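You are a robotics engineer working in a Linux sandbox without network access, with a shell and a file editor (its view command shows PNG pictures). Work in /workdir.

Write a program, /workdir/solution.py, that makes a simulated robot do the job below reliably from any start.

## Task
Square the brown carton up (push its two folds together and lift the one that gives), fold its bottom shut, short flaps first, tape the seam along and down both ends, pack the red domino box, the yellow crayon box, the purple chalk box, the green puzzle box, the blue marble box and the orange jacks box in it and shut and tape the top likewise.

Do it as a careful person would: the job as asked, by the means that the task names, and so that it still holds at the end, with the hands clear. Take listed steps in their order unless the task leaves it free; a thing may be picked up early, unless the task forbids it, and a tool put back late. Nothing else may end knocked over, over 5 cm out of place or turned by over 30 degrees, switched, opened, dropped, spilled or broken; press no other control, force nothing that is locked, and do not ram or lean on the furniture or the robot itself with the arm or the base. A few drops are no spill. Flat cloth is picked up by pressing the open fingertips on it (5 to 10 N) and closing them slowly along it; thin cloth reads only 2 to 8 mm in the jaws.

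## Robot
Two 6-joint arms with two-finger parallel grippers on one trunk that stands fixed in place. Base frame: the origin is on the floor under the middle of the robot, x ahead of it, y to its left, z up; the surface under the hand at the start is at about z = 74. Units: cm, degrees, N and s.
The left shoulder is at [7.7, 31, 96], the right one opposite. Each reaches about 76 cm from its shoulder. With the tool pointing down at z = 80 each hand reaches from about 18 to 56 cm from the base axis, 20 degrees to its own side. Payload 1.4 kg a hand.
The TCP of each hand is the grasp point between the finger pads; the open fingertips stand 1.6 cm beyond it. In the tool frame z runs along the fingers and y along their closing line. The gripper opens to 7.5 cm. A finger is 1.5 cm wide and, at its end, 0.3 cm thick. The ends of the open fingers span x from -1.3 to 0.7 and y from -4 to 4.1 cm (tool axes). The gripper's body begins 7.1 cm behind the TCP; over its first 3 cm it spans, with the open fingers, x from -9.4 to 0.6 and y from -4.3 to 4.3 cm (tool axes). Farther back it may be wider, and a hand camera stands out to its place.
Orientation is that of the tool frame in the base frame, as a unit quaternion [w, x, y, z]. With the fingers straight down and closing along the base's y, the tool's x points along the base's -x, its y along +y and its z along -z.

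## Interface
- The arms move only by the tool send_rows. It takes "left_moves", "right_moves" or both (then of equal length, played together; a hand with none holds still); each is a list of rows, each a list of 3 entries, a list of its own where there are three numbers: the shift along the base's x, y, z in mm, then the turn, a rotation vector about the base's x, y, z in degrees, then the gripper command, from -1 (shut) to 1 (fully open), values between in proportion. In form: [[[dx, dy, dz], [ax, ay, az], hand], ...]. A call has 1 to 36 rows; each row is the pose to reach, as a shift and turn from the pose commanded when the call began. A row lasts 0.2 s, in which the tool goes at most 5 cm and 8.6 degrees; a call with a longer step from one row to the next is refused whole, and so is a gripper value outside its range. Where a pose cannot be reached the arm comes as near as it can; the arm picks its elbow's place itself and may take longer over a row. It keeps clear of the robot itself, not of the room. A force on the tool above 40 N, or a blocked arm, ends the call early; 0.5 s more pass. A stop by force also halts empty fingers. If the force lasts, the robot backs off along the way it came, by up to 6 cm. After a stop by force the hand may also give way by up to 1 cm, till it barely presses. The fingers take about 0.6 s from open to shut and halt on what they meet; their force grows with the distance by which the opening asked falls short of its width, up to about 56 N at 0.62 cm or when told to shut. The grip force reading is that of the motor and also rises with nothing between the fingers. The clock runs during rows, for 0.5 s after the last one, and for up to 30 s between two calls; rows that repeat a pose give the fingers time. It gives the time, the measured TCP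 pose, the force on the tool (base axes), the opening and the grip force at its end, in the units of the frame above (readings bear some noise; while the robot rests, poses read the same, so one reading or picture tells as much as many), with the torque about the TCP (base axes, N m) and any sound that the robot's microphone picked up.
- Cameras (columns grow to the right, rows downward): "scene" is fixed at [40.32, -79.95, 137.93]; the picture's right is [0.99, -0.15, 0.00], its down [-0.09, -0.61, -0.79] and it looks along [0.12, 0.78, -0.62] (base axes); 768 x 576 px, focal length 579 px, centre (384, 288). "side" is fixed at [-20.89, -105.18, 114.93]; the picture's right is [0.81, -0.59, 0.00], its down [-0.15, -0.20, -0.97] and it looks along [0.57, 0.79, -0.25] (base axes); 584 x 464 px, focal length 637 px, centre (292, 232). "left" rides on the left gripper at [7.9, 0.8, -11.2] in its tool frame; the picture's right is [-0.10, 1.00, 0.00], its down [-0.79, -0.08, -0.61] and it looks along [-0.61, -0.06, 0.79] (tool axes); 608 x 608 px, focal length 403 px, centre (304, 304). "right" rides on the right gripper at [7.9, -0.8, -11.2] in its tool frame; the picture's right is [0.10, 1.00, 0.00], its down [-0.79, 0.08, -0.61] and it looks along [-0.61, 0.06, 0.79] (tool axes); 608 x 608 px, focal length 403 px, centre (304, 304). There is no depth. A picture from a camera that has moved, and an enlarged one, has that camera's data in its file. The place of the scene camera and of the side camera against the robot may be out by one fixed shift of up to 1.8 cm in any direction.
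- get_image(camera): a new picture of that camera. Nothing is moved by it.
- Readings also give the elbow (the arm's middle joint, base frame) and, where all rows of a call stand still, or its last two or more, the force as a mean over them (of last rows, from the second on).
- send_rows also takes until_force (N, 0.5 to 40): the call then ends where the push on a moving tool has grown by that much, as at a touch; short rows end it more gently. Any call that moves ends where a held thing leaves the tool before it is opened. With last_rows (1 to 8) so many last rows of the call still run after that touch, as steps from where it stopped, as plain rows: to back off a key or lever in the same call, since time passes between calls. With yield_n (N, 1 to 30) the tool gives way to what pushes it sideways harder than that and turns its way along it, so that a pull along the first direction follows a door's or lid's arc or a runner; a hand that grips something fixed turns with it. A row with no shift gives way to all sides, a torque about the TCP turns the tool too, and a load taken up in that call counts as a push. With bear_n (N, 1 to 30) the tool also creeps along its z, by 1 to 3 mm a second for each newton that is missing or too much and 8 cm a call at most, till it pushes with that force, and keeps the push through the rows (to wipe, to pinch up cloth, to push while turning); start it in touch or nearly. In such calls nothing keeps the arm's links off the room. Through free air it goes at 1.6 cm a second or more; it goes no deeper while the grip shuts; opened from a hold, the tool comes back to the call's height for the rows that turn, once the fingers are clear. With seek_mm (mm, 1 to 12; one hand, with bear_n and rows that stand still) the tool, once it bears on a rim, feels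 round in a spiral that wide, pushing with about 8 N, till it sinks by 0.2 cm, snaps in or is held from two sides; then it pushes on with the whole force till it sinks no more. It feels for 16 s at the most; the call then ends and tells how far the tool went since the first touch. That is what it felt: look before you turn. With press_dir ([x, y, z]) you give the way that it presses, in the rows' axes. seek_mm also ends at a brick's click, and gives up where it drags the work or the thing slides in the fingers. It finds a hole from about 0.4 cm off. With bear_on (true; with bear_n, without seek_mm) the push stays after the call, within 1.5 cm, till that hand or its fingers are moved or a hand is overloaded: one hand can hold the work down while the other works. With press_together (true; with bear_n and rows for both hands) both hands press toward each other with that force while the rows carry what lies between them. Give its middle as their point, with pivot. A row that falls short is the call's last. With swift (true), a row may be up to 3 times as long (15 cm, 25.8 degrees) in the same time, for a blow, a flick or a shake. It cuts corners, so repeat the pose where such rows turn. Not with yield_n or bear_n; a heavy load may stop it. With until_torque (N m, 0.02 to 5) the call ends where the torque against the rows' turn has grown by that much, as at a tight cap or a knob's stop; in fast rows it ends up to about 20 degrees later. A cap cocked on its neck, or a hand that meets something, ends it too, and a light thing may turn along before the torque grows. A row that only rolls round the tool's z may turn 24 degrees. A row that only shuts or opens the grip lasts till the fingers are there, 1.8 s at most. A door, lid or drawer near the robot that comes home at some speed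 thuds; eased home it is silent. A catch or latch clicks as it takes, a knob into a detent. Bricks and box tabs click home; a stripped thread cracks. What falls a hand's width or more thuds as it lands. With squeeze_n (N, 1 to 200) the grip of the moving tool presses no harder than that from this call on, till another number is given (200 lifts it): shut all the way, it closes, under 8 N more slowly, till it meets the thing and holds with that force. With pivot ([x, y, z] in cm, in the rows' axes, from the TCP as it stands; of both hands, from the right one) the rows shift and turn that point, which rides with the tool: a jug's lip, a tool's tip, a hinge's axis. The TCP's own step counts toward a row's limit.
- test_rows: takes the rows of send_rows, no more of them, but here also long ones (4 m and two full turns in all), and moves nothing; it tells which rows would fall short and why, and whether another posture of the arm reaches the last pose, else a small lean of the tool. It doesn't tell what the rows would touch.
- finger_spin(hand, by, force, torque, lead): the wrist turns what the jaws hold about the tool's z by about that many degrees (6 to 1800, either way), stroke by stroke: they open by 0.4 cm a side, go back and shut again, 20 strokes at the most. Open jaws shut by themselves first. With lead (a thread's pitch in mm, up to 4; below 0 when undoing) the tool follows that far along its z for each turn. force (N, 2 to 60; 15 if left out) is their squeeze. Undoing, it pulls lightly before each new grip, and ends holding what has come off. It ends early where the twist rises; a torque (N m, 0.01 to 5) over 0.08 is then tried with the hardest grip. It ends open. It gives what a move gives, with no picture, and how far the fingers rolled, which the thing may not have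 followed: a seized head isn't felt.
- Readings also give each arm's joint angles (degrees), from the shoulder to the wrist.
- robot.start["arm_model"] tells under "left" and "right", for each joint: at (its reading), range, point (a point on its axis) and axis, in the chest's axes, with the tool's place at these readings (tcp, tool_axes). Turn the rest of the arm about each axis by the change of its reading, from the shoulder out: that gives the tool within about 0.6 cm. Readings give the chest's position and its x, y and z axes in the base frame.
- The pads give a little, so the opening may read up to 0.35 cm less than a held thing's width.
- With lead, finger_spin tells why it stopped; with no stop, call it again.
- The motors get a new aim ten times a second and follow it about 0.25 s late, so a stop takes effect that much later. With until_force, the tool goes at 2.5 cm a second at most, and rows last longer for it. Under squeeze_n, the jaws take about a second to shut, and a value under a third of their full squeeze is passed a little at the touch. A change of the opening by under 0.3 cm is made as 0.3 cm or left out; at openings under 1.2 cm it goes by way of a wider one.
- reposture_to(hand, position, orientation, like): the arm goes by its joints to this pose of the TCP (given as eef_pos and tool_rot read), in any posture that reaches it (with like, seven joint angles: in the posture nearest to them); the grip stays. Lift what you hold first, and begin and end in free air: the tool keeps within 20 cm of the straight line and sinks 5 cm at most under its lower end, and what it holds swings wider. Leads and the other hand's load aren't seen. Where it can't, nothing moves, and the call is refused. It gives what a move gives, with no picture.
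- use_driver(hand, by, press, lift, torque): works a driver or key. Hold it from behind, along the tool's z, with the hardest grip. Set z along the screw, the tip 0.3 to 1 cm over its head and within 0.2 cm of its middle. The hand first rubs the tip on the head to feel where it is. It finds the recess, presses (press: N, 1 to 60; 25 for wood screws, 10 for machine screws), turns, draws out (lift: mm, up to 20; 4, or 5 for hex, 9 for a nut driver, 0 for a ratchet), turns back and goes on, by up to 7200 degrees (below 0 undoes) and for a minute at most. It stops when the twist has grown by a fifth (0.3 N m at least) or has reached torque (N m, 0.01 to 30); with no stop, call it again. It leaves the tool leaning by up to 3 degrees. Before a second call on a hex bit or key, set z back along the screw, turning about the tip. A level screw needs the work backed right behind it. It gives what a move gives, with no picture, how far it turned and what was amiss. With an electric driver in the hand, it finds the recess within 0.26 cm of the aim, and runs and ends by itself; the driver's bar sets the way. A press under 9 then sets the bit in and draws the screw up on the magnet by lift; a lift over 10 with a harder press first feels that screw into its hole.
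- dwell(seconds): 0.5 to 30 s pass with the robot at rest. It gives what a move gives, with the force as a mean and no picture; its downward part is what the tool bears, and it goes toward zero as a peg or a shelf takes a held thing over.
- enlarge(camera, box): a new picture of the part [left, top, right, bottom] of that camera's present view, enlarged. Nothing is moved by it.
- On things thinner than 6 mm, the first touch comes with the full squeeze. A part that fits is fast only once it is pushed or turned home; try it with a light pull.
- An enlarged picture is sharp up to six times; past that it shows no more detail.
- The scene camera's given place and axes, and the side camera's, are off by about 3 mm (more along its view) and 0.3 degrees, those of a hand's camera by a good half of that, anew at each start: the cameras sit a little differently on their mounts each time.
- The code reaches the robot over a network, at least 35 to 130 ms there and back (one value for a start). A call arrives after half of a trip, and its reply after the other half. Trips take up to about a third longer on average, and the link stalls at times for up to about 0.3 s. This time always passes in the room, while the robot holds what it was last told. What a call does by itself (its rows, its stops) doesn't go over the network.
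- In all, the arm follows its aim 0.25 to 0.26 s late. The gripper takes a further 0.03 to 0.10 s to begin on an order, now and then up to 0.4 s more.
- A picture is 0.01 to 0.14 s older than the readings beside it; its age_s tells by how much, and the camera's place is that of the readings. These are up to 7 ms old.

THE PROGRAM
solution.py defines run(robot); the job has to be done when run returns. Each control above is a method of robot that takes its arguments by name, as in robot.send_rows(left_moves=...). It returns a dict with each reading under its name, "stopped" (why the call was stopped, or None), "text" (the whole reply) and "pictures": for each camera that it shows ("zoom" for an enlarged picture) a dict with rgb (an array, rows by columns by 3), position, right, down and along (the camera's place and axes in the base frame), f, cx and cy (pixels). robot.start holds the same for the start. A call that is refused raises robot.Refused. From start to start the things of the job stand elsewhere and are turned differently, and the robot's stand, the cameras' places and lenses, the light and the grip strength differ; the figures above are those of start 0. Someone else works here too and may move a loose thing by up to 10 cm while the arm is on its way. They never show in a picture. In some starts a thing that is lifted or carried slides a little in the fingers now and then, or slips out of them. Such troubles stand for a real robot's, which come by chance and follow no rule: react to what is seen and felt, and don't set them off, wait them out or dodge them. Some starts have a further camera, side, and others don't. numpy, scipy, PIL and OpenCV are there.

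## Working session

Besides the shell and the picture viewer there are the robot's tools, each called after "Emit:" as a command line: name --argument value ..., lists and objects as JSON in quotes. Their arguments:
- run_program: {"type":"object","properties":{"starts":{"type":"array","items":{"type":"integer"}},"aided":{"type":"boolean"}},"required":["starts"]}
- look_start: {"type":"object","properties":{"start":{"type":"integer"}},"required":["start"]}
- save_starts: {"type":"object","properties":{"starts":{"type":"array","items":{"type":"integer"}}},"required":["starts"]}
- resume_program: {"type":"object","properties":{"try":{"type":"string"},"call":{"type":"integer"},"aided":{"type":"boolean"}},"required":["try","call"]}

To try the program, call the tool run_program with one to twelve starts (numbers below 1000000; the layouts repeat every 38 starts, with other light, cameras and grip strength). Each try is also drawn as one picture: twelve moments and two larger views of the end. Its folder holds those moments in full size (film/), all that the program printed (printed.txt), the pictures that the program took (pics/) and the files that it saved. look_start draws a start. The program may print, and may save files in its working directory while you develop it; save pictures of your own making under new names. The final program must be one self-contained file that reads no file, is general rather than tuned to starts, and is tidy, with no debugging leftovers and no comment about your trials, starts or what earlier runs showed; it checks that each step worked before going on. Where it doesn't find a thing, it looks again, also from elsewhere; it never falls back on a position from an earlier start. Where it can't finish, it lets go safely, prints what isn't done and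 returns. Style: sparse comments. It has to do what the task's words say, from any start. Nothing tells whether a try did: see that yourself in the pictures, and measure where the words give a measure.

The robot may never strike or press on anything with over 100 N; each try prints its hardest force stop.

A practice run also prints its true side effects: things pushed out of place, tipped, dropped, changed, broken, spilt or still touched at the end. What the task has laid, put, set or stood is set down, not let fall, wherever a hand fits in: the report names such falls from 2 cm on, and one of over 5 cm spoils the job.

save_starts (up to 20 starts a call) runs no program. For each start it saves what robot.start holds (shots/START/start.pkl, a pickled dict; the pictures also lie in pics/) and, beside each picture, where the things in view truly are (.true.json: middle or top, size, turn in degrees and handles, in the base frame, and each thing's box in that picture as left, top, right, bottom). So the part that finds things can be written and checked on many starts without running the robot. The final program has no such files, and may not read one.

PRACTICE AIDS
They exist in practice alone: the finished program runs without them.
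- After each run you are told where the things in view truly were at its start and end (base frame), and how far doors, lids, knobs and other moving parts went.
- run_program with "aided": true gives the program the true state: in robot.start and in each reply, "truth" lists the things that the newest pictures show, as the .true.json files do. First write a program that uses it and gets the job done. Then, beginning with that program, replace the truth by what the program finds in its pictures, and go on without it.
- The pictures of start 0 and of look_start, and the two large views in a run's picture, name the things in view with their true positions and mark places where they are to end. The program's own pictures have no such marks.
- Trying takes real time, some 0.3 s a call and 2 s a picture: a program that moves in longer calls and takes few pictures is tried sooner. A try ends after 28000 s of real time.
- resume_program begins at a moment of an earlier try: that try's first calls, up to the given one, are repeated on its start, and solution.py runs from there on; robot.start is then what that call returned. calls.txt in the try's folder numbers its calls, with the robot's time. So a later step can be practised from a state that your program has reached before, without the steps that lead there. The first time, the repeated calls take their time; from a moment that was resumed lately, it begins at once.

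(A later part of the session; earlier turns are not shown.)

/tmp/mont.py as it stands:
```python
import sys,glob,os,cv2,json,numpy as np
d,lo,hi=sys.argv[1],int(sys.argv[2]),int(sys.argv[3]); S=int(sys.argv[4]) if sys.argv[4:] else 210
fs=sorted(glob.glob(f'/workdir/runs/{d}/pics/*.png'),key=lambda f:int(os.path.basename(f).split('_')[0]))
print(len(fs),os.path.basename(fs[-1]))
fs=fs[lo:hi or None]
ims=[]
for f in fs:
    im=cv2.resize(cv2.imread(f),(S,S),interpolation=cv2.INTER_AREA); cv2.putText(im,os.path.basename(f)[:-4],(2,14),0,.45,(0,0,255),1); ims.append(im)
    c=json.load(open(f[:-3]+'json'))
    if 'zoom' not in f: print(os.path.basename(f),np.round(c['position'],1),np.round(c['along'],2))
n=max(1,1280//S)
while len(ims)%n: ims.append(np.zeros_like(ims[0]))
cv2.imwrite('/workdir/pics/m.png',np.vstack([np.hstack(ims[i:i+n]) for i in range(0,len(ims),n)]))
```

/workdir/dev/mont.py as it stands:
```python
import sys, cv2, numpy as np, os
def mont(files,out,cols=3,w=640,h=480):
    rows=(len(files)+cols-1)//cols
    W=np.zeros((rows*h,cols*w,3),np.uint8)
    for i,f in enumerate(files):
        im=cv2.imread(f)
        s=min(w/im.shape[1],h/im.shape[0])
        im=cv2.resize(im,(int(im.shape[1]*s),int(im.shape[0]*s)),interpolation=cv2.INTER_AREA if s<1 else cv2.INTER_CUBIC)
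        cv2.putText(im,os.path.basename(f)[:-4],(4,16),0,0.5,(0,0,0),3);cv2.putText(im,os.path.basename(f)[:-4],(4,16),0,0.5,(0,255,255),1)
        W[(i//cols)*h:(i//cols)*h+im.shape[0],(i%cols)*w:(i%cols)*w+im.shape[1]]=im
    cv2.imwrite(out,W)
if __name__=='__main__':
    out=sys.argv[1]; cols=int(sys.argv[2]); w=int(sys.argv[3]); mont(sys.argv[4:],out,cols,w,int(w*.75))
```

View /workdir/pics/m110.png

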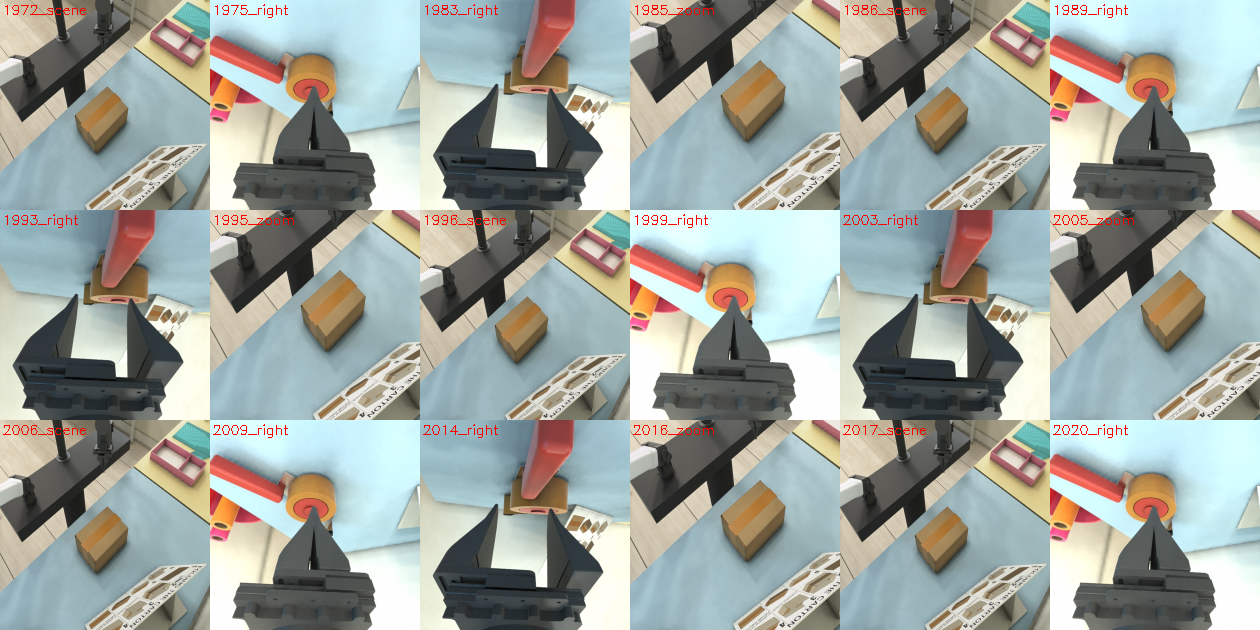

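View /workdir/pics/m117.png

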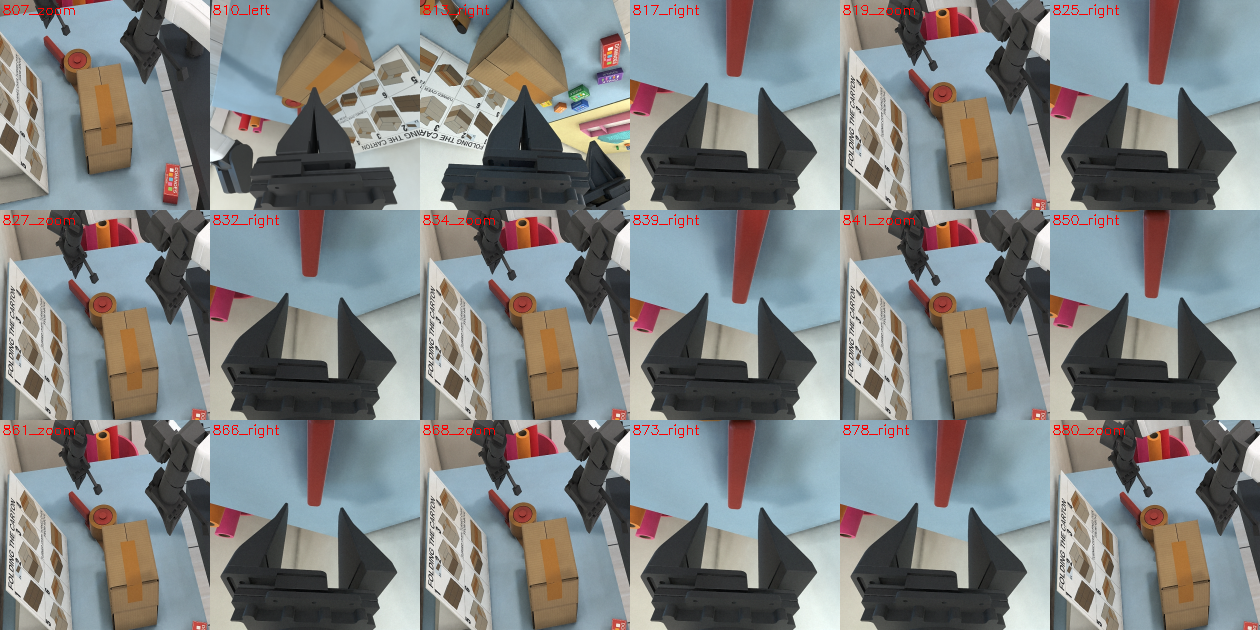

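```bash
cd /workdir && sed -n '/^class Sighting/,$p' src2/b_see.py && cat dev/V.py && cat src2/f_look.py
```

```text
class Sighting:
    """A pose of a shape, with the number of its edge points in sight, the share that fits and its doubt in cm."""

    def __init__(self, views, shape, T, reaches=(0.8, 0.5, 0.3, 0.2), move=slid, doubt=(3.0, 3.0, 30.0)):
        x = np.zeros(len(doubt))
        for reach in reaches:
            pairs = [(v, *v.edges(shape, move(T, x), reach)) for v in views]
            scales = [np.linalg.norm(v.T[:3, 3] - T[:3, 3]) / v.f for v in views]

            def misses(x):
                U = move(T, x)
                return np.concatenate([((v.project(apply(U, p)) - at) * n).sum(1) * scale
                                       for (v, p, at, n, _), scale in zip(pairs, scales)])

            x, H = robust_fit(misses, x, reach / 2, np.array(doubt) * 8)
        self.shape, self.T, self.count = shape, move(T, x), sum(pair[4] for pair in pairs)
        self.share = (np.abs(misses(x)) < 0.2).sum() / max(self.count, 1)
        self.doubt = 0.4 * np.sqrt(np.diag(np.linalg.inv(H[:3, :3]))[:2].sum())
        scores = np.array([v.agreement(shape, self.T, np.zeros((1, 3)), 0.35) for v in views])[..., 0]
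        self.score, self.shown = scores[:, 0].sum() / max(scores[:, 1].sum(), 0.3), scores[:, 1].max()
        self.merit, self.evidence = self.score + self.share, self.count * (self.share + self.score / 2 - 0.3)
        found = sum(len(v.edges(shape, self.T, 0.35)[0]) for v in views) / max(self.count, 1)
        self.fair = self.count >= 40 and self.doubt < 0.3 and found + self.score > 0.5
        self.sure = self.fair and self.share > 0.55 and self.score > 0.25


def locate(views, shape, guess, reach, turn):
    """Looks for the shape on the table, up to reach (cm) and turn (degrees) from the guess."""
    radius = np.linalg.norm(shape.corners[:, :2], axis=1).max()
    step, poses = float(np.clip(reach / 3, 0.5, min(2.0, radius / 4))), [guess]
    while True:
        pace = np.degrees(1.3 * step / radius)
        grid = step * np.arange(-int(reach / step + 0.5), int(reach / step + 0.5) + 1)
        shifts = np.array([(x, y, 0) for x in grid for y in grid])
        ranked = []
        for T in poses:
            for yaw in pace * np.arange(-int(turn / pace + 0.5), int(turn / pace + 0.5) + 1):
                U = slid(T, (0, 0, yaw))
                score = sum(v.agreement(shape, U, shifts, 0.8 * step)[0] for v in views)
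                ranked.append((score.max(), shifted(U, shifts[score.argmax()])))
        ranked.sort(key=lambda r: -r[0])
        poses = []
        for score, T in ranked:
            apart = all(gap(T, U)[0] > 1.5 * step or gap(T, U)[1] > 2.5 * pace for U in poses)
            if apart and len(poses) < 3 and score >= ranked[0][0] - 0.3 * abs(ranked[0][0]):
                poses.append(T)
        if step <= 0.7:
            return max((Sighting(views, shape, T) for T in poses), key=lambda s: s.merit)
        step, reach, turn = step / 2, step, pace


def from_above(view, colour, height=0.0):
    """For each cell of a level over the table: whether the view shows it, and how much it is of the colour."""
    pixels = view.project(CELLS + height * Z)
    free = view.sample(view.free, pixels)
    return free, free * view.sample(view.likeness(colour), pixels)


def spots(view, colour, height, size, count):
    """Where patches of a colour, about that many cm across, lie at a height over the table."""
    heat = ndimage.gaussian_filter(from_above(view, colour, height)[1], 0.7 * size)
    peaks = np.argwhere((heat == ndimage.maximum_filter(heat, int(2 * size))) & (heat > 0.15))
    return [CELLS[i, j] for i, j in sorted(peaks, key=lambda p: -heat[p[0], p[1]])[:count]]


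class Tabletop:
    """The table's top: the rectangle along whose rim the views show the table's colour end."""

    def __init__(self, views):
        seen, blue = np.sum([from_above(v, "table") for v in views], 0)
        vote, best = (2 * blue - seen) / np.maximum(seen, 1), (0, None)
        around = np.stack(np.meshgrid(*[np.arange(-73, 73.1, 0.5)] * 2, [0], indexing="ij"), -1)[:, :, 0]
        for yaw in range(-90, 90):
            off = (np.abs(around @ rot(Z, yaw))[..., :2] - TABLE_SIZE / 2).max(-1)
            score = fftconvolve(vote, -off * np.exp(-off ** 2 / 2), "same")
            middle = CELLS[np.unravel_index(score.argmax(), score.shape)]
            best = max(best, (score.max(), pose(middle, rot(Z, yaw))), key=lambda b: b[0])
        expect(best[0] > 300, "the table is not to be seen")
        self.outline = block(*np.outer(TABLE_SIZE, (-0.5, 0.5)), (-1e3, 1e3), "table", best[1])

    def inset(self, pts):
        """How far inside the table's edge the outermost of the points lies."""
        return -self.outline.outside(np.asarray(pts, float)).max()
import glob, pickle, json, os, sys, time
for _f in sorted(glob.glob('/workdir/src2/*.py')): exec(open(_f).read())
np.set_printoptions(precision=2, suppress=True, linewidth=200)
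def save(name,im): cv2.imwrite('/workdir/pics/'+name+'.png',np.ascontiguousarray(im[...,::-1]))
def truths(s):
    T={}
    for f in glob.glob(f'/workdir/shots/{s}/pics/*.true.json'):
        d=json.load(open(f)); d=d if isinstance(d,list) else d.get('things',d)
        for t in d: T.setdefault(t['name'],t)
    return T
def flat_true(T):
    ref={'left wall':(-3.5,0),'back wall':(15,0),'right wall':(18.5,0),'front bottom flap':(0,-8.4),'front top flap':(0,8.4),'back bottom flap':(15,-8.4),'back top flap':(15,8.4),'left bottom flap':(-3.5,-8),'left top flap':(-3.5,8),'right bottom flap':(18.5,-8),'right top flap':(18.5,8)}
    A=np.array([v for k,v in ref.items() if 'brown carton '+k in T]); B=np.array([T['brown carton '+k]['centre'][:2] for k in ref if 'brown carton '+k in T])
    a,b=A-A.mean(0),B-B.mean(0); yaw=atand((a[:,0]*b[:,1]-a[:,1]*b[:,0]).sum(),(a*b).sum()); R=rot(Z,yaw)
    return pose((*(B.mean(0)-R[:2,:2]@A.mean(0)),74),R)@pose((7.5,0,0))
class Fake:
    def __init__(self,start): self.start=start
def startbot(s): return Bot(Fake(pickle.load(open(f'/workdir/shots/{s}/start.pkl','rb'))))
def load(f):
    d=pickle.load(open(f[:-4]+'.pkl','rb')); p=d['pic']; p['rgb']=cv2.imread(f)[...,::-1].copy(); d['T']={t['name']:t for t in d.get('truth') or []}
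    return p,d
def loadview(b,f):
    p,d=load(f); b.last=d['last']; v=b.view(f[:-4].split('_')[-1],picture=p); v.truth=d['T']; return v
def draw(v,items,k=1.0,mask=True,crop=None):
    im=cv2.resize((v.rgb*255*(.55+.45*v.free[...,None] if mask else 1)).astype('u1'),None,fx=k,fy=k,interpolation=cv2.INTER_CUBIC); allp=[]
    for sh,T in items:
        p,al,ac,out,_=sh.seen_from(apply(inv(T),v.T[:3,3])); allp.append(v.project(apply(T,p))*k)
        for a,b,o in zip(v.project(apply(T,p-.15*al))*k-.5,v.project(apply(T,p+.15*al))*k-.5,out):
            if np.abs(a).max()<5000 and np.abs(b).max()<5000: cv2.line(im,tuple((a*8).round().astype(int).tolist()),tuple((b*8).round().astype(int).tolist()),(255,0,255) if o else (0,255,0),1,cv2.LINE_AA,3)
    if crop:
        P=np.vstack(allp); lo=np.maximum(P.min(0)-crop,0).astype(int); hi=np.maximum((P.max(0)+crop).astype(int),lo+5); im=im[lo[1]:hi[1],lo[0]:hi[0]]
    return im
def tile(ims,cols,w=None):
    if w: ims=[cv2.resize(i,None,fx=w/max(i.shape[:2]),fy=w/max(i.shape[:2]),interpolation=cv2.INTER_AREA) for i in ims if i.size]
    H=max(i.shape[0] for i in ims); W=max(i.shape[1] for i in ims); ims=[np.pad(i,((0,H-i.shape[0]),(0,W-i.shape[1]),(0,0))) for i in ims]; ims+=[ims[0]*0]*(-len(ims)%cols)
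    return np.vstack([np.hstack(ims[i:i+cols]) for i in range(0,len(ims),cols)])
def calibrated(s):
    b=startbot(s); a,b.scene_error,b.G=pickle.load(open(f'/tmp/cal{s}.pkl','rb'))
    for h in a: b.arm[h].offset,b.arm[h].shift,b.arm[h].mount=a[h]
    return b
def jsonview(b,f,h,w=7.5):
    p=json.load(open(f[:-4]+'.json')); p['rgb']=cv2.imread(f)[...,::-1].copy()
    if h in HANDS:
        st=b.robot.start; b.last=st; M=inv(b.reported(h))@camera_pose(st['pictures'][h]); T=camera_pose(p)@inv(M); x,y,z,ww=Rotation.from_matrix(T[:3,:3]).as_quat()
        b.last={**st,h+'_eef_pos':T[:3,3],h+'_tool_rot':[ww,x,y,z],h+'_gripper_width':w}
    return b.view(h,picture=p)
def fitted(s):
    b=startbot(s); v=b.view('scene',picture=b.last['pictures']['scene']); v.T=pickle.load(open('/tmp/scenefits.pkl','rb'))[s]; return b,v
class _U(pickle.Unpickler):
    def persistent_load(self, k): return None if k=='robot' else globals().get(k) or globals()['Lookout']
def kept(f):
    d=_U(open(f[:-4]+'.pk','rb')).load(); rgb=cv2.imread(f)[...,::-1].copy(); v=View(dict(rgb=rgb,f=d['f'],cx=d['c'][0],cy=d['c'][1]),d['T'])
    v.free=np.unpackbits(d['free'])[:rgb[...,0].size].reshape(rgb.shape[:2]).astype('f4'); v.develop(np.ones(3) if d['gains'] is None else d['gains']); v.things,v.truth,v.camera=d['things'],d['truth'],d['camera']; return v
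def ck(name): return _U(open('/workdir/runs/'+name+'.ck','rb')).load()[2]


# ---------------------------------------------------------------- finding things

# the colour that gives a thing away, its height and the size of its patch
MARKS = {"carton": ("card", 0.5, 20), "gun": ("tape", 4, 8), **{c: (c, 0.7 * s[2], 4) for c, s in TOYS.items()}}
BENCH = np.array([(x, y, TABLE + 2) for x in (32, 44, 56) for y in range(-50, 40, 12)], float)


class Lookout:
    """Knows where the things are."""

    def __init__(self, robot):
        self.bot = Bot(robot)
        self.things, self.held, self.table_views, self.zones = self.bot.obstacles, {}, [], []
        self.table = self.gun_home = None

    def where(self, name):
        return self.things[name][1]

    def corners(self, name):
        shape, T = self.things[name]
        return apply(T, shape.corners)

    def glance(self, hand, target, away=34.0, side=None, steep=65):
        """A view of the target from the hand's camera, or None if the arm cannot get one."""
        bot, arm, choices = self.bot, self.bot.arm[hand], []
        home = unit((arm.base - target) * (1, 1, 0) if side is None else side)
        for rise, bearing, far in product((75, 60, 45, 33), (0, 17, -17, 35, -35), (1, 1.3)):
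            side = rot(Z, bearing) @ home
            T = watching(target, target + far * away * (side * cosd(rise) + Z * sind(rise)), side)
            q, margin = arm.ik(T)
            if margin > 5 and bot.room(hand, q) > 4:
                choices.append((abs(rise - steep) + abs(bearing) / 3 + 50 * far, T))
        if not choices:
            return None
        bot.travel(hand, min(choices, key=lambda c: c[0])[1])
        return bot.view(hand)

    def patches(self, view, name):
        """Where the view shows the thing's colour, other than on what is known."""
        others = [(s, T) for n, (s, T) in self.things.items() if n in ("gun", "sign") and n != name]
        return [p for p in spots(view, *MARKS[name], 4)
                if all(s.clearance(apply(inv(T), p + 2 * Z)) >= 1 for s, T in others)
                and (name == "carton" or self.table is None or self.table.inset([p]) > (-4 if name in TOYS else -12))]

    def scan(self, view, name, shapes):
        """The best sighting of the thing among the patches of its colour, or None."""
        reach, found = 2 + MARKS[name][2] / 3, []
        view.cover(TRUNK, 0.5)
        if name in TOYS and self.things["carton"][0].wall > 8:
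            view.cover(self.corners("carton"), 0.5)
        for p, shape, yaw in product(self.patches(view, name), shapes, range(0, 180 if name in TOYS else 360, 90)):
            seen = locate([view], shape, placed(*p[:2], yaw), reach + 2 * (shape in FALLEN_GUNS), 45)
            if self.table is None and name == "carton":
                # the camera's height is not yet known well
                seen = Sighting([view], shape, seen.T, move=floated, doubt=(3, 3, 30, 0.3))
                seen.T[2, 3] = TABLE
            if seen.sure and (name != "gun" or seen.shown > 0.65):
                found.append(seen)
        return max(found, key=lambda s: s.merit, default=None)

    def sweep(self, hands, near):
        """Views of the table: the scene camera's, then the hands', nearest first."""
        self.bot.stand_back(BENCH if near is None else near + 6 * np.vstack([np.eye(3), -np.eye(3)[:2]]))
        yield self.bot.view("scene", vec(46, 8, TABLE) if near is None else near, 32)
        yield self.bot.view("scene")
        targets = [(h, vec(x, y * self.bot.arm[h].side, TABLE))
                   for h, y, x in product(hands, (15, 55, 35, -5, 72), (42, 62))]
        if near is not None:
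            targets = [(hands[0], near)] + sorted(targets, key=lambda t: np.linalg.norm(t[1] - near))
        for hand, target in targets:
            self.bot.stand_back(target[None], [OTHER[hand]])
            view = self.bot.idle([hand]) and self.glance(hand, target)
            if view:
                yield view

    def search(self, name, shapes, hands=HANDS):
        near, tried = self.where(name)[:3, 3] if name in self.things else None, []
        self.bot.shut(*(h for h in self.bot.idle() if h not in self.held))
        for view in self.sweep(hands, near):
            seen = self.scan(view, name, shapes)
            for p in self.patches(view, name)[:2] if view.camera in HANDS else []:
                if not seen and all(np.linalg.norm(p - q) > 6 for q in tried):
                    tried.append(p)
                    closer = self.glance(view.camera, p + 4 * Z, 40)
                    seen = closer and self.scan(closer, name, shapes)
            if seen:
                self.things[name] = seen.shape, seen.T
                return
        raise Failure(f"the {name} is not to be found")

    def see_carton(self, shapes=None, guess=None, reach=1.5, turn=5.0, free=(), views=()):
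        """Finds the carton near the guess, in the likeliest of these shapes. The free hands may go and look."""
        bot = self.bot
        shapes, guess = shapes or [self.things["carton"][0]], self.where("carton") if guess is None else guess
        middle = guess[:3, 3] + shapes[0].middle * Z
        bot.stand_back(apply(guess, shapes[0].corners[::3]), free)
        views = [bot.view("scene", middle, 21 + reach), *views]

        def best(reach, turn):
            return max((locate(views, shape, guess, reach, turn) for shape in shapes), key=lambda s: s.merit)

        seen = best(reach, turn)
        if not seen.sure or seen.share < 0.8 or seen.doubt > 0.15:
            idle = [h for h in bot.idle() if all(v.camera != h for v in views)]
            views += filter(None, (self.glance(h, middle, 40) if h in free else bot.view(h) for h in idle))
            seen = best(reach, turn)
        if not seen.fair or seen.merit < 0.8:
            views[0] = bot.view("scene", middle, 36)
            near, far = best(reach, turn), best(14, 60)
            if far.fair and (not seen.fair or far.merit > near.merit + 0.1):
                seen = far
        expect(seen.fair, "the carton is not to be seen as it should be")
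        self.things["carton"] = seen.shape, seen.T
        return views

    def calibrate(self):
        """Takes the flat carton as a target, to learn where the hands and the cameras truly are."""
        bot = self.bot

        def fit(view):
            view.cover(TRUNK, 0.5)
            spread = resect(view, FLAT, T, 2 if view.camera == "scene" else 6)
            view.shrink()
            return view, spread

        for _ in range(3):
            self.search("carton", [FLAT])
            bot.stand_back(self.corners("carton")[::3])
            T = self.where("carton")
            fits = [fit(bot.view("scene", T[:3, 3], 26))]
            sign = locate([bot.view("scene")], SIGN, pose(T[:3, 3] + 24 * X), 26, 45)
            if sign.sure:
                self.things["sign"] = SIGN, sign.T
            for hand in HANDS:
                for U in viewpoints(bot, hand, T[:3, 3], 8):
                    bot.make_way(hand, U)
                    bot.travel(hand, U)
                    fits.append(fit(bot.view(hand)))
                bot.stand_back(self.corners("carton")[::3], [hand])
            fits.append(fit(bot.view("scene", T[:3, 3], 26)))
            views, fits = [v for v, _ in fits], [(v, cov) for v, cov in fits if cov is not None]
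            expect(len(fits) > 3, "the cameras do not show the carton where it was found")
            T, misfit = adjust(bot, fits, T)
            good = [v.camera for (v, _), m in zip(fits, misfit) if m < 6]
            if good.count("scene") == 2 and min(good.count(h) for h in HANDS) >= 5:
                break
        else:
            raise Failure("the cameras and the arms do not agree")
        for h, arm in bot.arm.items():
            arm.goal, arm.turning = bot.read(h), bot.joints(h)
        for view in views:
            view.T = bot.lens(view)
        self.things["carton"], self.table_views = (FLAT, T), views[::2]

    def survey(self):
        bot = self.bot
        bot.stand_back(BENCH)
        whole, close = bot.view("scene"), bot.view("scene", vec(48, 14, TABLE), 30)
        if "sign" in self.things:
            self.things["sign"] = SIGN, locate([whole], SIGN, self.where("sign"), 4, 4).T
        right = [v for v in (self.glance("right", vec(x, y, TABLE), 40) for x, y in ((58, -58), (38, -62))) if v]
        left = [v for v in (self.glance("left", vec(x, 20, TABLE), 40) for x in (54, 38)) if v]
        self.table = bot.table = Tabletop(self.table_views + [whole] + right + left)
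        for name, views in [("gun", right + [whole])] + [(colour, [close, *left, whole]) for colour in TOYS]:
            shape = GUN if name == "gun" else toy(name, TOYS[name])
            sightings = filter(None, (self.scan(v, name, [shape]) for v in views))
            seen = max(sightings, key=lambda s: s.evidence, default=None)
            if seen:
                self.things[name] = shape, seen.T
            else:
                self.search(name, [shape], HANDS[::-1] if name == "gun" else HANDS)
        self.gun_home = self.where("gun")
```

```bash
cd /workdir && cat src2/d_bot.py
```

```text
# ---------------------------------------------------------------- motion

FINGER = np.array([(0.7, 0, 1.6), (-1.3, 0, 1.6), (0.7, 0.3, 1.6), (-1.3, 0.3, 1.6), (0.7, 0, -0.5), (-3.2, 0, -0.5),
                   (-1, 1.0, -0.5), (0.7, 0, -3), (-5.6, 0, -3), (-1.5, 2.0, -3), (0.7, 0, -6.5), (-8.8, 0, -6.5),
                   (-0.5, 3.3, -6.5), (-4, 3.5, -6.5)])
PALM = np.array([(x, y, z) for x in (-9.4, -4.4, 0.6) for y in (-4.5, 0, 4.5) for z in (-7.1, -11)])
LENS, SIGHT = vec(7.9, 0, -11.2), unit(vec(-0.61, 0, 0.79))
FINGER_EDGES = [(0, 4), (4, 7), (7, 10), (1, 5), (5, 8), (8, 11), (2, 6), (3, 6), (6, 9), (9, 12), (9, 13), (13, 11)]
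MOST_LEAD = 9.9
TRUNK_FRONT, TRUNK_TOP = 18.0, 87.0
TRUNK = np.array(list(product((-8, TRUNK_FRONT), (-40, 40), (80, TRUNK_TOP))))


@lru_cache(maxsize=None)
def outline(opening):
    """Points strewn over the hand, in the tool's frame."""
    finger = np.vstack([np.linspace(FINGER[i], FINGER[j], 4) for i, j in FINGER_EDGES]) + (0, opening / 2, 0)
    camera = LENS + 1.6 * np.vstack([np.eye(3), -np.eye(3)])
    neck = [(-4.4 + 3.8 * cosd(a), 3.8 * sind(a), z) for a in range(0, 360, 45) for z in (-14, -18)]
    return np.vstack([finger, finger * (1, -1, 1), PALM, camera, np.linspace(LENS, (1, 0, -12), 4), neck])


class Arm(Linkage):
    """What one arm is meant to do, and the command that makes its soft joints do it."""

    def __init__(self, hand):
        super().__init__(hand)
        self.name, self.nominal, self.mount = hand, Linkage(hand), np.zeros(6)
        self.goal = self.sent = self.turning = None
        self.adrift = False
        self.opening, self.push, self.way, self.trim = 7.5, np.zeros(3), np.zeros(6), np.zeros(6)
        self.lag = np.array([-STICTION, STICTION])
        self.carry()

    def carry(self, shape=None, grip=np.eye(4), weight=0.0, tip=FINGERTIP):
        """What the hand holds, the tool's pose in that thing's frame, its weight and the tool's point that counts."""
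        self.load = apply(inv(grip), shape.rows[::3, 0]) if shape else np.zeros((0, 3))
        self.grip, self.weight, self.tip = grip, weight, tip

    def strength(self, T, push):
        """The share of this push that the arm can give before it counts as blocked."""
        q = self.ik(T)[0]
        return min(1.0, MOST_LEAD / (gap(self.fk(q + self.give(q, push, self.tip)), self.fk(q))[0] + 1e-6))

    def command(self, T, push):
        q, push = self.ik(T)[0], push * self.strength(T, push)
        moved = np.abs(q - self.turning) > 0.15
        self.way = np.where(moved, np.sign(q - self.turning), self.way)
        self.turning = np.where(moved, q, self.turning)
        lead = self.give(q, push, self.tip)
        if self.weight:
            lead += self.give(q, Z * self.weight, apply(inv(self.grip), 2.5 * Z))
        q = np.clip(q + lead + self.trim + np.where(self.way > 0, self.lag[1], self.lag[0]), Q_LOW, Q_HIGH)
        q[2] = max(q[2], FORE_BEND + 6)
        return self.nominal.fk(q)

    def learn(self, before, now):
        """Notes by how much each joint has stopped short of its command, after a move through free air."""
        short = np.clip(self.nominal.ik(self.sent)[0] - now, -2.5, 2.5)
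        for side, sign in enumerate((-1, 1)):
            telling = (self.way == sign) & ((now - before) * sign > 2)
            self.lag[side] += 0.35 * telling * (short - self.lag[side])

    def pieces(self, q, opening):
        """The arm as convex pieces, each of points and a radius."""
        shoulder, elbow, pitch, wrist, T = self.chain(q)
        fingers = [(apply(T, (FINGER + (0, opening / 2, 0)) * (1, s, 1)), 0.0) for s in (-1, 1)]
        links = ((apply(T, (-4.4, 0, -12)), wrist, 3.8, 2), (wrist, pitch, 4.6, 3), (pitch, elbow, 3.8, 6),
                 (elbow, shoulder, 4.3, 6), (apply(T, LENS), apply(T, (1, 0, -13)), 1.6, 3))
        return fingers + [(apply(T, PALM), 0.0)] + [(np.linspace(a, b, n), r) for a, b, r, n in links]

    def from_body(self, q):
        """How far the arm keeps from the trunk, and the hand from its own upper arm."""
        balls, (shoulder, elbow, _, _, T) = self.balls(q), self.chain(q)
        balls = balls[np.linalg.norm(balls[:, :3] - self.base, axis=1) > 12]
        off = balls[:, [0, 2]] - (TRUNK_FRONT, TRUNK_TOP)
        trunk = np.linalg.norm(off.clip(0), axis=1) + off.max(1).clip(None, 0) - balls[:, 3] / 2
        folded = np.linalg.norm(apply(T, outline(self.opening))[:, None] - np.linspace(shoulder, elbow, 9), axis=2)
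        return min(trunk.min(), 2 * folded.min() - 11)

    def balls(self, q, opening=None):
        pieces = self.pieces(q, self.opening if opening is None else opening) + [(apply(self.fk(q), self.load), 0.0)]
        return np.vstack([np.column_stack([pts, np.full(len(pts), r)]) for pts, r in pieces])


def distance(balls, others):
    return (np.linalg.norm(balls[:, None, :3] - others[:, :3], axis=2) - balls[:, 3:] - others[:, 3]).min()


class Bot:
    """Moves the hands through poses given in the base frame, and takes pictures."""

    def __init__(self, robot):
        self.robot, self.last, self.heard = robot, robot.start, ""
        self.arm = {h: Arm(h) for h in HANDS}
        self.scene, self.scene_error = robot.start["pictures"]["scene"], np.zeros(6)
        self.obstacles, self.gains, self.table = {}, {}, None
        for h, arm in self.arm.items():
            arm.opening, arm.turning = self.width(h), self.joints(h)
            arm.sent, arm.goal = self.reported(h), self.read(h)

    def reported(self, hand):
        w, x, y, z = self.last[hand + "_tool_rot"]
        return pose(self.last[hand + "_eef_pos"], Rotation.from_quat([x, y, z, w]).as_matrix())

    def joints(self, hand):
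        return self.arm[hand].nominal.ik(self.reported(hand))[0]

    def read(self, hand):
        return self.arm[hand].fk(self.joints(hand))

    def goal(self, hand):
        return self.arm[hand].goal

    def width(self, hand):
        return float(self.last[hand + "_gripper_width"])

    def tip(self, hand):
        return apply(self.read(hand), self.arm[hand].tip)

    def miss(self, hand):
        return self.tip(hand) - apply(self.goal(hand), self.arm[hand].tip)

    def idle(self, hands=HANDS):
        return [h for h in hands if not np.any(self.arm[h].push)]

    def cramped(self, hand, T):
        """Whether this command takes the arm close to the trunk or to the other arm."""
        return self.room(hand, self.arm[hand].nominal.ik(T)[0], but=("table", *self.obstacles)) < 1.5

    def send(self, rows, opening=None, **options):
        """Sends commands as they are, splitting long steps. Returns the reason if they were cut short."""
        rows = {h: [self.arm[h].sent] + r for h, r in rows.items()}
        fine = {h: [] for h in rows}
        for i in range(1, len(next(iter(rows.values())))):
            steps = np.array([gap(r[i - 1], r[i]) for r in rows.values()]) / (4.9, 8.4)
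            n = max(1, int(np.ceil(steps.max())))
            for h, r in rows.items():
                fine[h] += [blend(r[i - 1], r[i], (k + 1) / n) for k in range(n)]
        count, grips = len(next(iter(fine.values()))), {}
        for h in fine:
            arm = self.arm[h]
            old, arm.opening = arm.opening, (opening or {}).get(h, arm.opening)
            grips[h] = np.clip(2 * np.linspace(old, arm.opening, count + 1)[1:] / 7.5 - 1, -1, 1)
        for first in range(0, count, 36):
            moves = {}
            for h, r in fine.items():
                arm = self.arm[h]
                moves[h + "_moves"] = [[(10 * (T[:3, 3] - arm.sent[:3, 3])).tolist(),
                                        to_rotvec(T[:3, :3] @ arm.sent[:3, :3].T).tolist(), float(grip)]
                                       for T, grip in zip(r[first:first + 36], grips[h][first:])]
            try:
                if any(self.cramped(h, T) for h, r in fine.items() for T in r[first:first + 36][::-2]):
                    verdict = self.robot.test_rows(**moves)["text"]
                    expect("fall short" not in verdict, verdict)
                self.last = self.robot.send_rows(**moves, **options)
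            except self.robot.Refused as refusal:
                raise Failure(f"a move was refused: {refusal}")
            for h, r in fine.items():
                self.arm[h].sent = r[first:first + 36][-1]
            self.heard += "".join(line for line in self.last["text"].splitlines() if line.startswith("heard"))
            why = self.last["stopped"] or "; ".join(str(v) for k, v in self.last.items() if "out of reach" in k)
            if why and not self.resume(why, min(36, count - first)):
                halted, meant = HANDS if self.last["stopped"] else list(fine), {h: self.arm[h].sent for h in HANDS}
                for h in halted:
                    lag = 0 if self.last["stopped"] else np.where(self.arm[h].way > 0, *self.arm[h].lag[::-1])
                    self.arm[h].sent, self.arm[h].adrift = self.arm[h].nominal.fk(self.joints(h) + lag), True
                # a pinched flap that turns on its crease is reported as lost, though the jaws still have it
                lost = re.search(r"row (\d+) \((\w+) hand\).*left the tool", why)
                if lost and not self.arm[lost[2]].weight and self.width(lost[2]) > 0.1:
                    done = min(first + int(lost[1]), count - 1)
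                    return self.send({h: fine.get(h, [meant[h]] * count)[done:] for h in HANDS}, **options)
                for h in halted:
                    self.arm[h].goal, self.arm[h].push, self.arm[h].trim = self.read(h), np.zeros(3), np.zeros(6)
                return why
        return None

    def resume(self, why, rows):
        """A soft wrist that ends a call under a light load passes for blocked; then the commands are given anew."""
        blocked = re.search(rf"row {rows} \((\w+) hand\): the arm was blocked", why)
        arm = blocked and self.arm[blocked[1]]
        if not arm or not (arm.weight or np.any(arm.push)) or np.linalg.norm(self.miss(arm.name)) > 4.5:
            return False
        for hand in (OTHER[arm.name], arm.name):
            self.anchor(hand)
        return not any(arm.adrift for arm in self.arm.values())

    def anchor(self, hand):
        """After the robot has changed a command by itself: sets it to the one that is on record here."""
        arm = self.arm[hand]
        arm.adrift, (x, y, z, w) = True, Rotation.from_matrix(arm.sent[:3, :3]).as_quat()
        with suppress(self.robot.Refused):
            self.last = self.robot.reposture_to(hand=hand, position=arm.sent[:3, 3].tolist(), orientation=[w, x, y, z],
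                                                like=self.last[hand + "_joint angles"])
            arm.adrift = bool(self.last["stopped"])

    def press_together(self, force, rows):
        """For a moment, presses the shut hands toward each other harder than commands alone can."""
        still = [[[0, 0, 0], [0, 0, 0], -1]] * rows
        self.last = self.robot.send_rows(left_moves=still, right_moves=still, bear_n=force, press_together=True)
        for hand in HANDS:
            self.anchor(hand)

    def play(self, poses, push=None, **options):
        """One row for each pose; a hand's push changes evenly to the new one on the way."""
        poses = {**{h: [self.goal(h)] for h in push or {}}, **poses}
        count, rows = max(len(p) for p in poses.values()), {}
        for h, path in poses.items():
            arm = self.arm[h]
            old, new = arm.push, np.asarray((push or {}).get(h, arm.push), float)
            rows[h] = [arm.command(path[min(i, len(path) - 1)], old + (new - old) * (i + 1) / count)
                       for i in range(count)]
            arm.goal, arm.push = path[-1], new
        why = self.send(rows, **options)
        if why:
            raise Failure(why)

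    def move(self, step=2.5, turn=6.0, rows=1, **ways):
        """Straight lines through each hand's waypoints; the hands pass their waypoints together."""
        options = {k: ways.pop(k) for k in list(ways) if k not in HANDS}
        ways = {h: [self.goal(h)] + (w if isinstance(w, list) else [w]) for h, w in ways.items()}
        poses = {h: [] for h in ways}
        for i in range(1, max(len(w) for w in ways.values())):
            ends = {h: (w[min(i - 1, len(w) - 1)], w[min(i, len(w) - 1)]) for h, w in ways.items()}
            n = max(max(gap(*e)[0] / step, gap(*e)[1] / turn) for e in ends.values())
            n = max(rows, int(np.ceil(n - 1e-6)))
            for h, e in ends.items():
                poses[h] += [self.arm[h].eased(blend(*e, (k + 1) / n), self.arm[h].tip) for k in range(n)]
        if not options and self.idle(poses) == list(poses):
            poses = {h: path + path[-1:] * 2 for h, path in poses.items()}
        self.play(poses, **options)

    def press(self, rows=4, **forces):
        self.play({h: [self.goal(h)] * rows for h in forces}, forces)

    def settle(self, *hands, within=0.2, tries=3):
        """In free air: trims the commands until the tips are where they are meant to be."""
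        for _ in range(tries):
            off = [h for h in hands if np.linalg.norm(self.miss(h)) > within]
            if not off:
                break
            for h in off:
                arm = self.arm[h]
                error = arm.ik(arm.goal)[0] - self.joints(h)
                error[np.abs(error) < 0.2 * STICTION + 0.05] = 0
                reverse = error * arm.way < 0
                arm.trim = np.clip(arm.trim + np.where(reverse, 0.3, 0.9) * error, -2.5, 2.5)
                arm.way = np.where(error != 0, np.sign(error), arm.way)
            self.play({h: [self.goal(h)] * 2 for h in off})

    def creep(self, hand, path):
        """In free air, pose by pose: what the joints fall short by at each is added to the next command."""
        arm = self.arm[hand]
        for T in path:
            self.move(**{hand: T}, step=1.4, turn=3.5)
            if np.linalg.norm(self.miss(hand)) < 2.5:
                arm.trim = np.clip(arm.trim + 0.75 * (arm.ik(arm.goal)[0] - self.joints(hand)), -3, 3)

    def back_off(self, hand):
        """Takes the hand away from what it is close to."""
        arm = self.arm[hand]
        for way in (3.2 * Z - 2.5 * arm.goal[:3, 2], 5 * Z, 5 * Z + 2 * X, 4 * Z + 4 * X):
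            arm.goal = self.read(hand)
            if self.room(hand, self.joints(hand)) > 2:
                return
            with suppress(Failure):
                return self.move(**{hand: shifted(arm.goal, way)}, step=1.2)

    def jaws(self, rows=4, squeeze=None, **widths):
        """Sets the openings, in cm."""
        for h, w in widths.items():
            self.arm[h].opening = w
        options = {} if squeeze is None else {"squeeze_n": squeeze}
        if widths:
            self.send({h: [self.arm[h].sent] * rows for h in widths}, **options)

    def shut(self, *hands):
        """Shuts hands that are meant to be empty."""
        for rows in (2, 4):
            self.jaws(**{h: 0 for h in hands}, rows=rows)
            caught = {h: min(self.width(h) + 3, 7.5) for h in hands if self.width(h) > 1.0}
            if not caught:
                return
        self.jaws(**caught)
        raise Failure("the fingers are not free")

    def room(self, hand, q, opening=None, but=()):
        """How far the arm, at these joint angles, keeps from all else, and its load from the table's edge."""
        arm, other = self.arm[hand], self.arm[OTHER[hand]]
        balls = arm.balls(q, opening)
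        gaps = [distance(balls, other.balls(other.ik(other.goal)[0])) - 4.5, arm.from_body(q)]
        gaps += [(shape.clearance(apply(inv(T), balls[:, :3])) - balls[:, 3]).min()
                 for name, (shape, T) in self.obstacles.items() if name not in but]
        if "table" not in but:
            gaps.append((balls[:, 2] - balls[:, 3]).min() - TABLE - 3)
            if arm.weight:
                gaps.append(self.table.inset([(arm.fk(q) @ inv(arm.grip))[:3, 3]]) - 3)
        return min(gaps)

    def route(self, hand, stations, step):
        arm, path = self.arm[hand], [stations[0]]
        for a, b in zip(stations, stations[1:]):
            probe = [arm.fk(a + (b - a) * t) for t in np.linspace(0, 1, 5)]
            n = 4 * max(max(gap(A, B)[0] / step, gap(A, B)[1] / (2 * step)) for A, B in zip(probe, probe[1:]))
            path += list(np.linspace(a, b, int(np.ceil(n)) + 1)[1:])
        return path

    def travel(self, hand, goal, step=3.5):
        """Goes by the joints, over or round whatever is in the way."""
        arm = self.arm[hand]
        ends = [self.goal(hand), arm.eased(goal, arm.tip)]
        if arm.margin(ends[1]) < -1:
            raise Failure(f"the {hand} hand cannot reach {goal[:3, 3].round()}")
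        qs = [arm.ik(T)[0] for T in ends]
        tight = [min(self.room(hand, q), 2.5) - 0.3 for q in qs]

        def aside(T, up, back, out=0):
            U = shifted(T, up * Z + back * unit((arm.base - T[:3, 3]) * (1, 1, 0)) + out * arm.side * Y)
            return arm.ik(arm.eased(U, arm.tip))[0]

        def slack(path, floor):
            least = np.inf
            for i, q in enumerate(path):
                wanted = min(2.5, tight[0] + 0.5 * i, tight[1] + 0.5 * (len(path) - 1 - i))
                least = min(least, self.room(hand, q) - wanted)
                if least < floor:
                    break
            return least

        detours = [(0, 0), (5, 0), (10, 0), (16, 2), (3, 9), (11, 10), (20, 10), (8, 18), (3, 2, 16)]
        best = (-np.inf, None)
        for first, second in sorted(((a, b) for a in detours for b in detours), key=lambda p: sum(p[0] + p[1])):
            vias = [aside(T, *d) for T, d in zip(ends, (first, second)) if any(d)]
            if all((q > Q_LOW).all() and (q < Q_HIGH).all() for q in vias):
                path = self.route(hand, [qs[0], *vias, qs[1]], step)
                best = max(best, (slack(path, best[0]), path), key=lambda b: b[0])
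                if best[0] >= 0:
                    break
        if best[0] < -2:
            raise Failure(f"the {hand} hand finds no free way to {goal[:3, 3].round()}")
        if arm.adrift:
            self.anchor(hand)
        arm.trim = np.zeros(6)
        self.play({hand: [arm.fk(q) for q in best[1][1:]] + [ends[1]] * 3})
        if not arm.weight and not arm.adrift:
            arm.learn(best[1][max(-5, -len(best[1]))], self.joints(hand))

    def veil(self, hand, q, points):
        """The share of the points that the arm, at these joint angles, hides from the scene camera."""
        balls, eye = self.arm[hand].balls(q), np.asarray(self.scene["position"])
        rays = (points - eye) / np.linalg.norm(points - eye, axis=1, keepdims=True)
        off = np.linalg.norm(np.cross(balls[:, None, :3] - eye, rays), axis=2)
        return (off < 1.25 * balls[:, 3:] + 2.5).any(0).mean()

    def rests(self, hand):
        """Joint angles at which the hand is up and out of the way."""
        arm = self.arm[hand]
        turns = [rot(Z, arm.side * azimuth) for azimuth in range(-30, 76, 15)]
        poses = [pose(arm.base + R @ vec(r, 0, 6), R @ aim(leaning(X, 10), -X)) for R in turns for r in (19, 28)]
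        return [q for q, _ in map(arm.ik, poses) if self.room(hand, q) > 5]

    def stand_back(self, points, hands=HANDS):
        """Takes the hands up and out of the scene camera's way to the points."""
        for h in self.idle(hands):
            arm = self.arm[h]
            now = arm.ik(arm.goal)[0]
            choices = [now] * int(self.room(h, now) > 3) + self.rests(h)
            if choices:
                q = min(choices, key=lambda q: self.veil(h, q, points) + 0.002 * gap(arm.fk(q), arm.goal)[0])
                if q is not now:
                    self.travel(h, arm.fk(q))

    def make_way(self, hand, *poses):
        """Takes the other arm back if it is near the hand's way through these poses."""
        arm, other = self.arm[hand], self.arm[OTHER[hand]]
        stations = [arm.ik(arm.eased(T, arm.tip))[0] for T in (arm.goal, *poses)]
        way = np.vstack([arm.balls(a + t * (b - a)) for a, b in zip(stations, stations[1:]) for t in (0.5, 0.75, 1)])
        if self.idle([other.name]) and distance(way, other.balls(other.ik(other.goal)[0])) < 7.5:
            rest = max(self.rests(other.name), default=None,
                       key=lambda q: min(12, distance(way, other.balls(q))) - 0.02 * gap(other.fk(q), other.goal)[0])
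            if rest is not None:
                self.travel(other.name, other.fk(rest))

    def picture(self, camera, around=None, radius=0.0):
        """A new picture; of the scene camera, enlarged about a point."""
        if camera in HANDS:
            self.last = self.robot.dwell(seconds=0.5)
        if around is None or camera != "scene":
            return self.robot.get_image(camera=camera)["pictures"][camera]
        whole = View(self.scene, camera_pose(self.scene))
        height, width = whole.free.shape
        half = np.array([4 / 3, 1]) * whole.f * radius / np.linalg.norm(around - whole.T[:3, 3])
        half *= min(1.0, width / 2 / half[0], height / 2 / half[1])
        middle = np.clip(whole.project(around), half, (width, height) - half)
        box = [int(c) for c in (*(middle - half), *(middle + half))]
        return self.robot.enlarge(camera=camera, box=box)["pictures"]["zoom"]

    def lens(self, view):
        """The true pose of a view's camera, as far as the errors of the robot are known."""
        if view.camera not in HANDS:
            return nudged(view.given, self.scene_error)
        arm = self.arm[view.camera]
        return nudged(arm.fk(view.joints) @ inv(arm.nominal.fk(view.joints)) @ view.given, arm.mount)

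    def view(self, camera, around=None, radius=0.0, picture=None):
        picture = picture or self.picture(camera, around, radius)
        view = View(picture, camera_pose(picture))
        view.camera, view.given = camera, view.T
        view.joints = self.joints(camera) if camera in HANDS else None
        view.T = self.lens(view)
        for h, arm in self.arm.items():
            pieces = arm.pieces(self.joints(h), self.width(h))
            for pts, radius in pieces[:3] if h == camera else pieces:
                view.cover(pts, 1.25 * radius + (0.6 if h == camera else 1.2))
        if self.gains.get(camera) is None:
            self.gains[camera] = view.cast()
        view.develop(np.ones(3) if self.gains[camera] is None else self.gains[camera])
        return view


def camera_pose(picture):
    left, _, right = np.linalg.svd(np.column_stack([picture[k] for k in ("right", "down", "along")]).astype(float))
    return pose(picture["position"], left @ right)


def watching(target, eye, side):
    """The tool's pose with its camera at the eye and the target in the free upper half of the picture."""
    sight = rot(Y, 14) @ SIGHT
    return reaching(eye, aim(np.asarray(target) - eye, side) @ aim(sight, X).T, LENS)
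```

```bash
cd /workdir && python /tmp/mont.py 151_start113 -24 0 | tail -12; tail -n 110 runs/151_start113/calls.txt | awk '{printf "%s:%d:%s ",$1,$2,substr($4,1,4)}'
```

```text
1429_left.png [48.9  7.8 85.5] [ 0.5  -0.86 -0.02]
1431_right.png [ 18.6 -28.6  88.4] [ 0.89  0.34 -0.31]
1444_left.png [ 25.4   7.6 107.1] [ 0.54 -0.7  -0.47]
1447_right.png [ 22.7 -32.2 107.1] [ 0.65  0.6  -0.47]
1454_left.png [48.6  7.8 85.4] [ 0.51 -0.86 -0.02]
1456_right.png [ 18.5 -28.7  88.4] [ 0.89  0.34 -0.31]
1470_left.png [ 25.5   7.7 107.3] [ 0.54 -0.7  -0.47]
1473_right.png [ 22.6 -32.1 107.1] [ 0.65  0.6  -0.47]
1479_left.png [48.9  7.8 85.5] [ 0.5  -0.86 -0.02]
1481_right.png [ 18.6 -28.5  88.5] [ 0.89  0.34 -0.31]
1492_right.png [ 31.4 -76.3  87.2] [ 0.88  0.42 -0.22]
1509_right.png [ 27.5 -68.7  87. ] [ 0.96  0.18 -0.2 ]
1332:2052:send 1333:2053:enla 1334:2054:dwel 1335:2054:get_ 1336:2055:dwel 1337:2055:get_ 1338:2056:test 1339:2057:send 1340:2058:send 1341:2058:test 1342:2060:send 1343:2061:send 1344:2063:send 1345:2068:send 1346:2071:send 1347:2071:enla 1348:2074:send 1349:2075:dwel 1350:2076:get_ 1351:2078:send 1352:2079:dwel 1353:2079:get_ 1354:2081:send 1355:2084:send 1356:2084:test 1357:2088:send 1358:2088:enla 1359:2089:dwel 1360:2090:get_ 1361:2091:dwel 1362:2091:get_ 1363:2091:test 1364:2093:send 1365:2094:send 1366:2094:test 1367:2096:send 1368:2097:send 1369:2099:send 1370:2103:send 1371:2107:send 1372:2107:enla 1373:2110:send 1374:2111:dwel 1375:2111:get_ 1376:2114:send 1377:2115:dwel 1378:2115:get_ 1379:2118:send 1380:2121:send 1381:2121:test 1382:2125:send 1383:2126:enla 1384:2127:dwel 1385:2127:get_ 1386:2128:dwel 1387:2128:get_ 1388:2129:test 1389:2130:send 1390:2131:send 1391:2131:test 1392:2133:send 1393:2134:send 1394:2136:send 1395:2141:send 1396:2144:send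 1397:2144:enla 1398:2147:send 1399:2148:dwel 1400:2149:get_ 1401:2151:send 1402:2152:dwel 1403:2152:get_ 1404:2155:send 1405:2158:send 1406:2163:send 1407:2163:enla 1408:2164:dwel 1409:2164:get_ 1410:2165:dwel 1411:2165:get_ 1412:2166:test 1413:2167:send 1414:2168:send 1415:2170:send 1416:2171:send 1417:2173:send 1418:2175:send 1419:2179:send 1420:2180:send 1421:2181:dwel 1422:2181:get_ 1423:2183:send 1424:2184:send 1425:2185:send 1426:2186:send 1427:2188:send 1428:2190:send 1429:2192:send 1430:2194:send 1431:2196:send 1432:2197:send 1433:2198:send 1434:2200:send 1435:2200:send 1436:2202:send 1437:2204:send 1438:2205:dwel 1439:2206:get_ 1440:2210:send 1441:2214:send 
```

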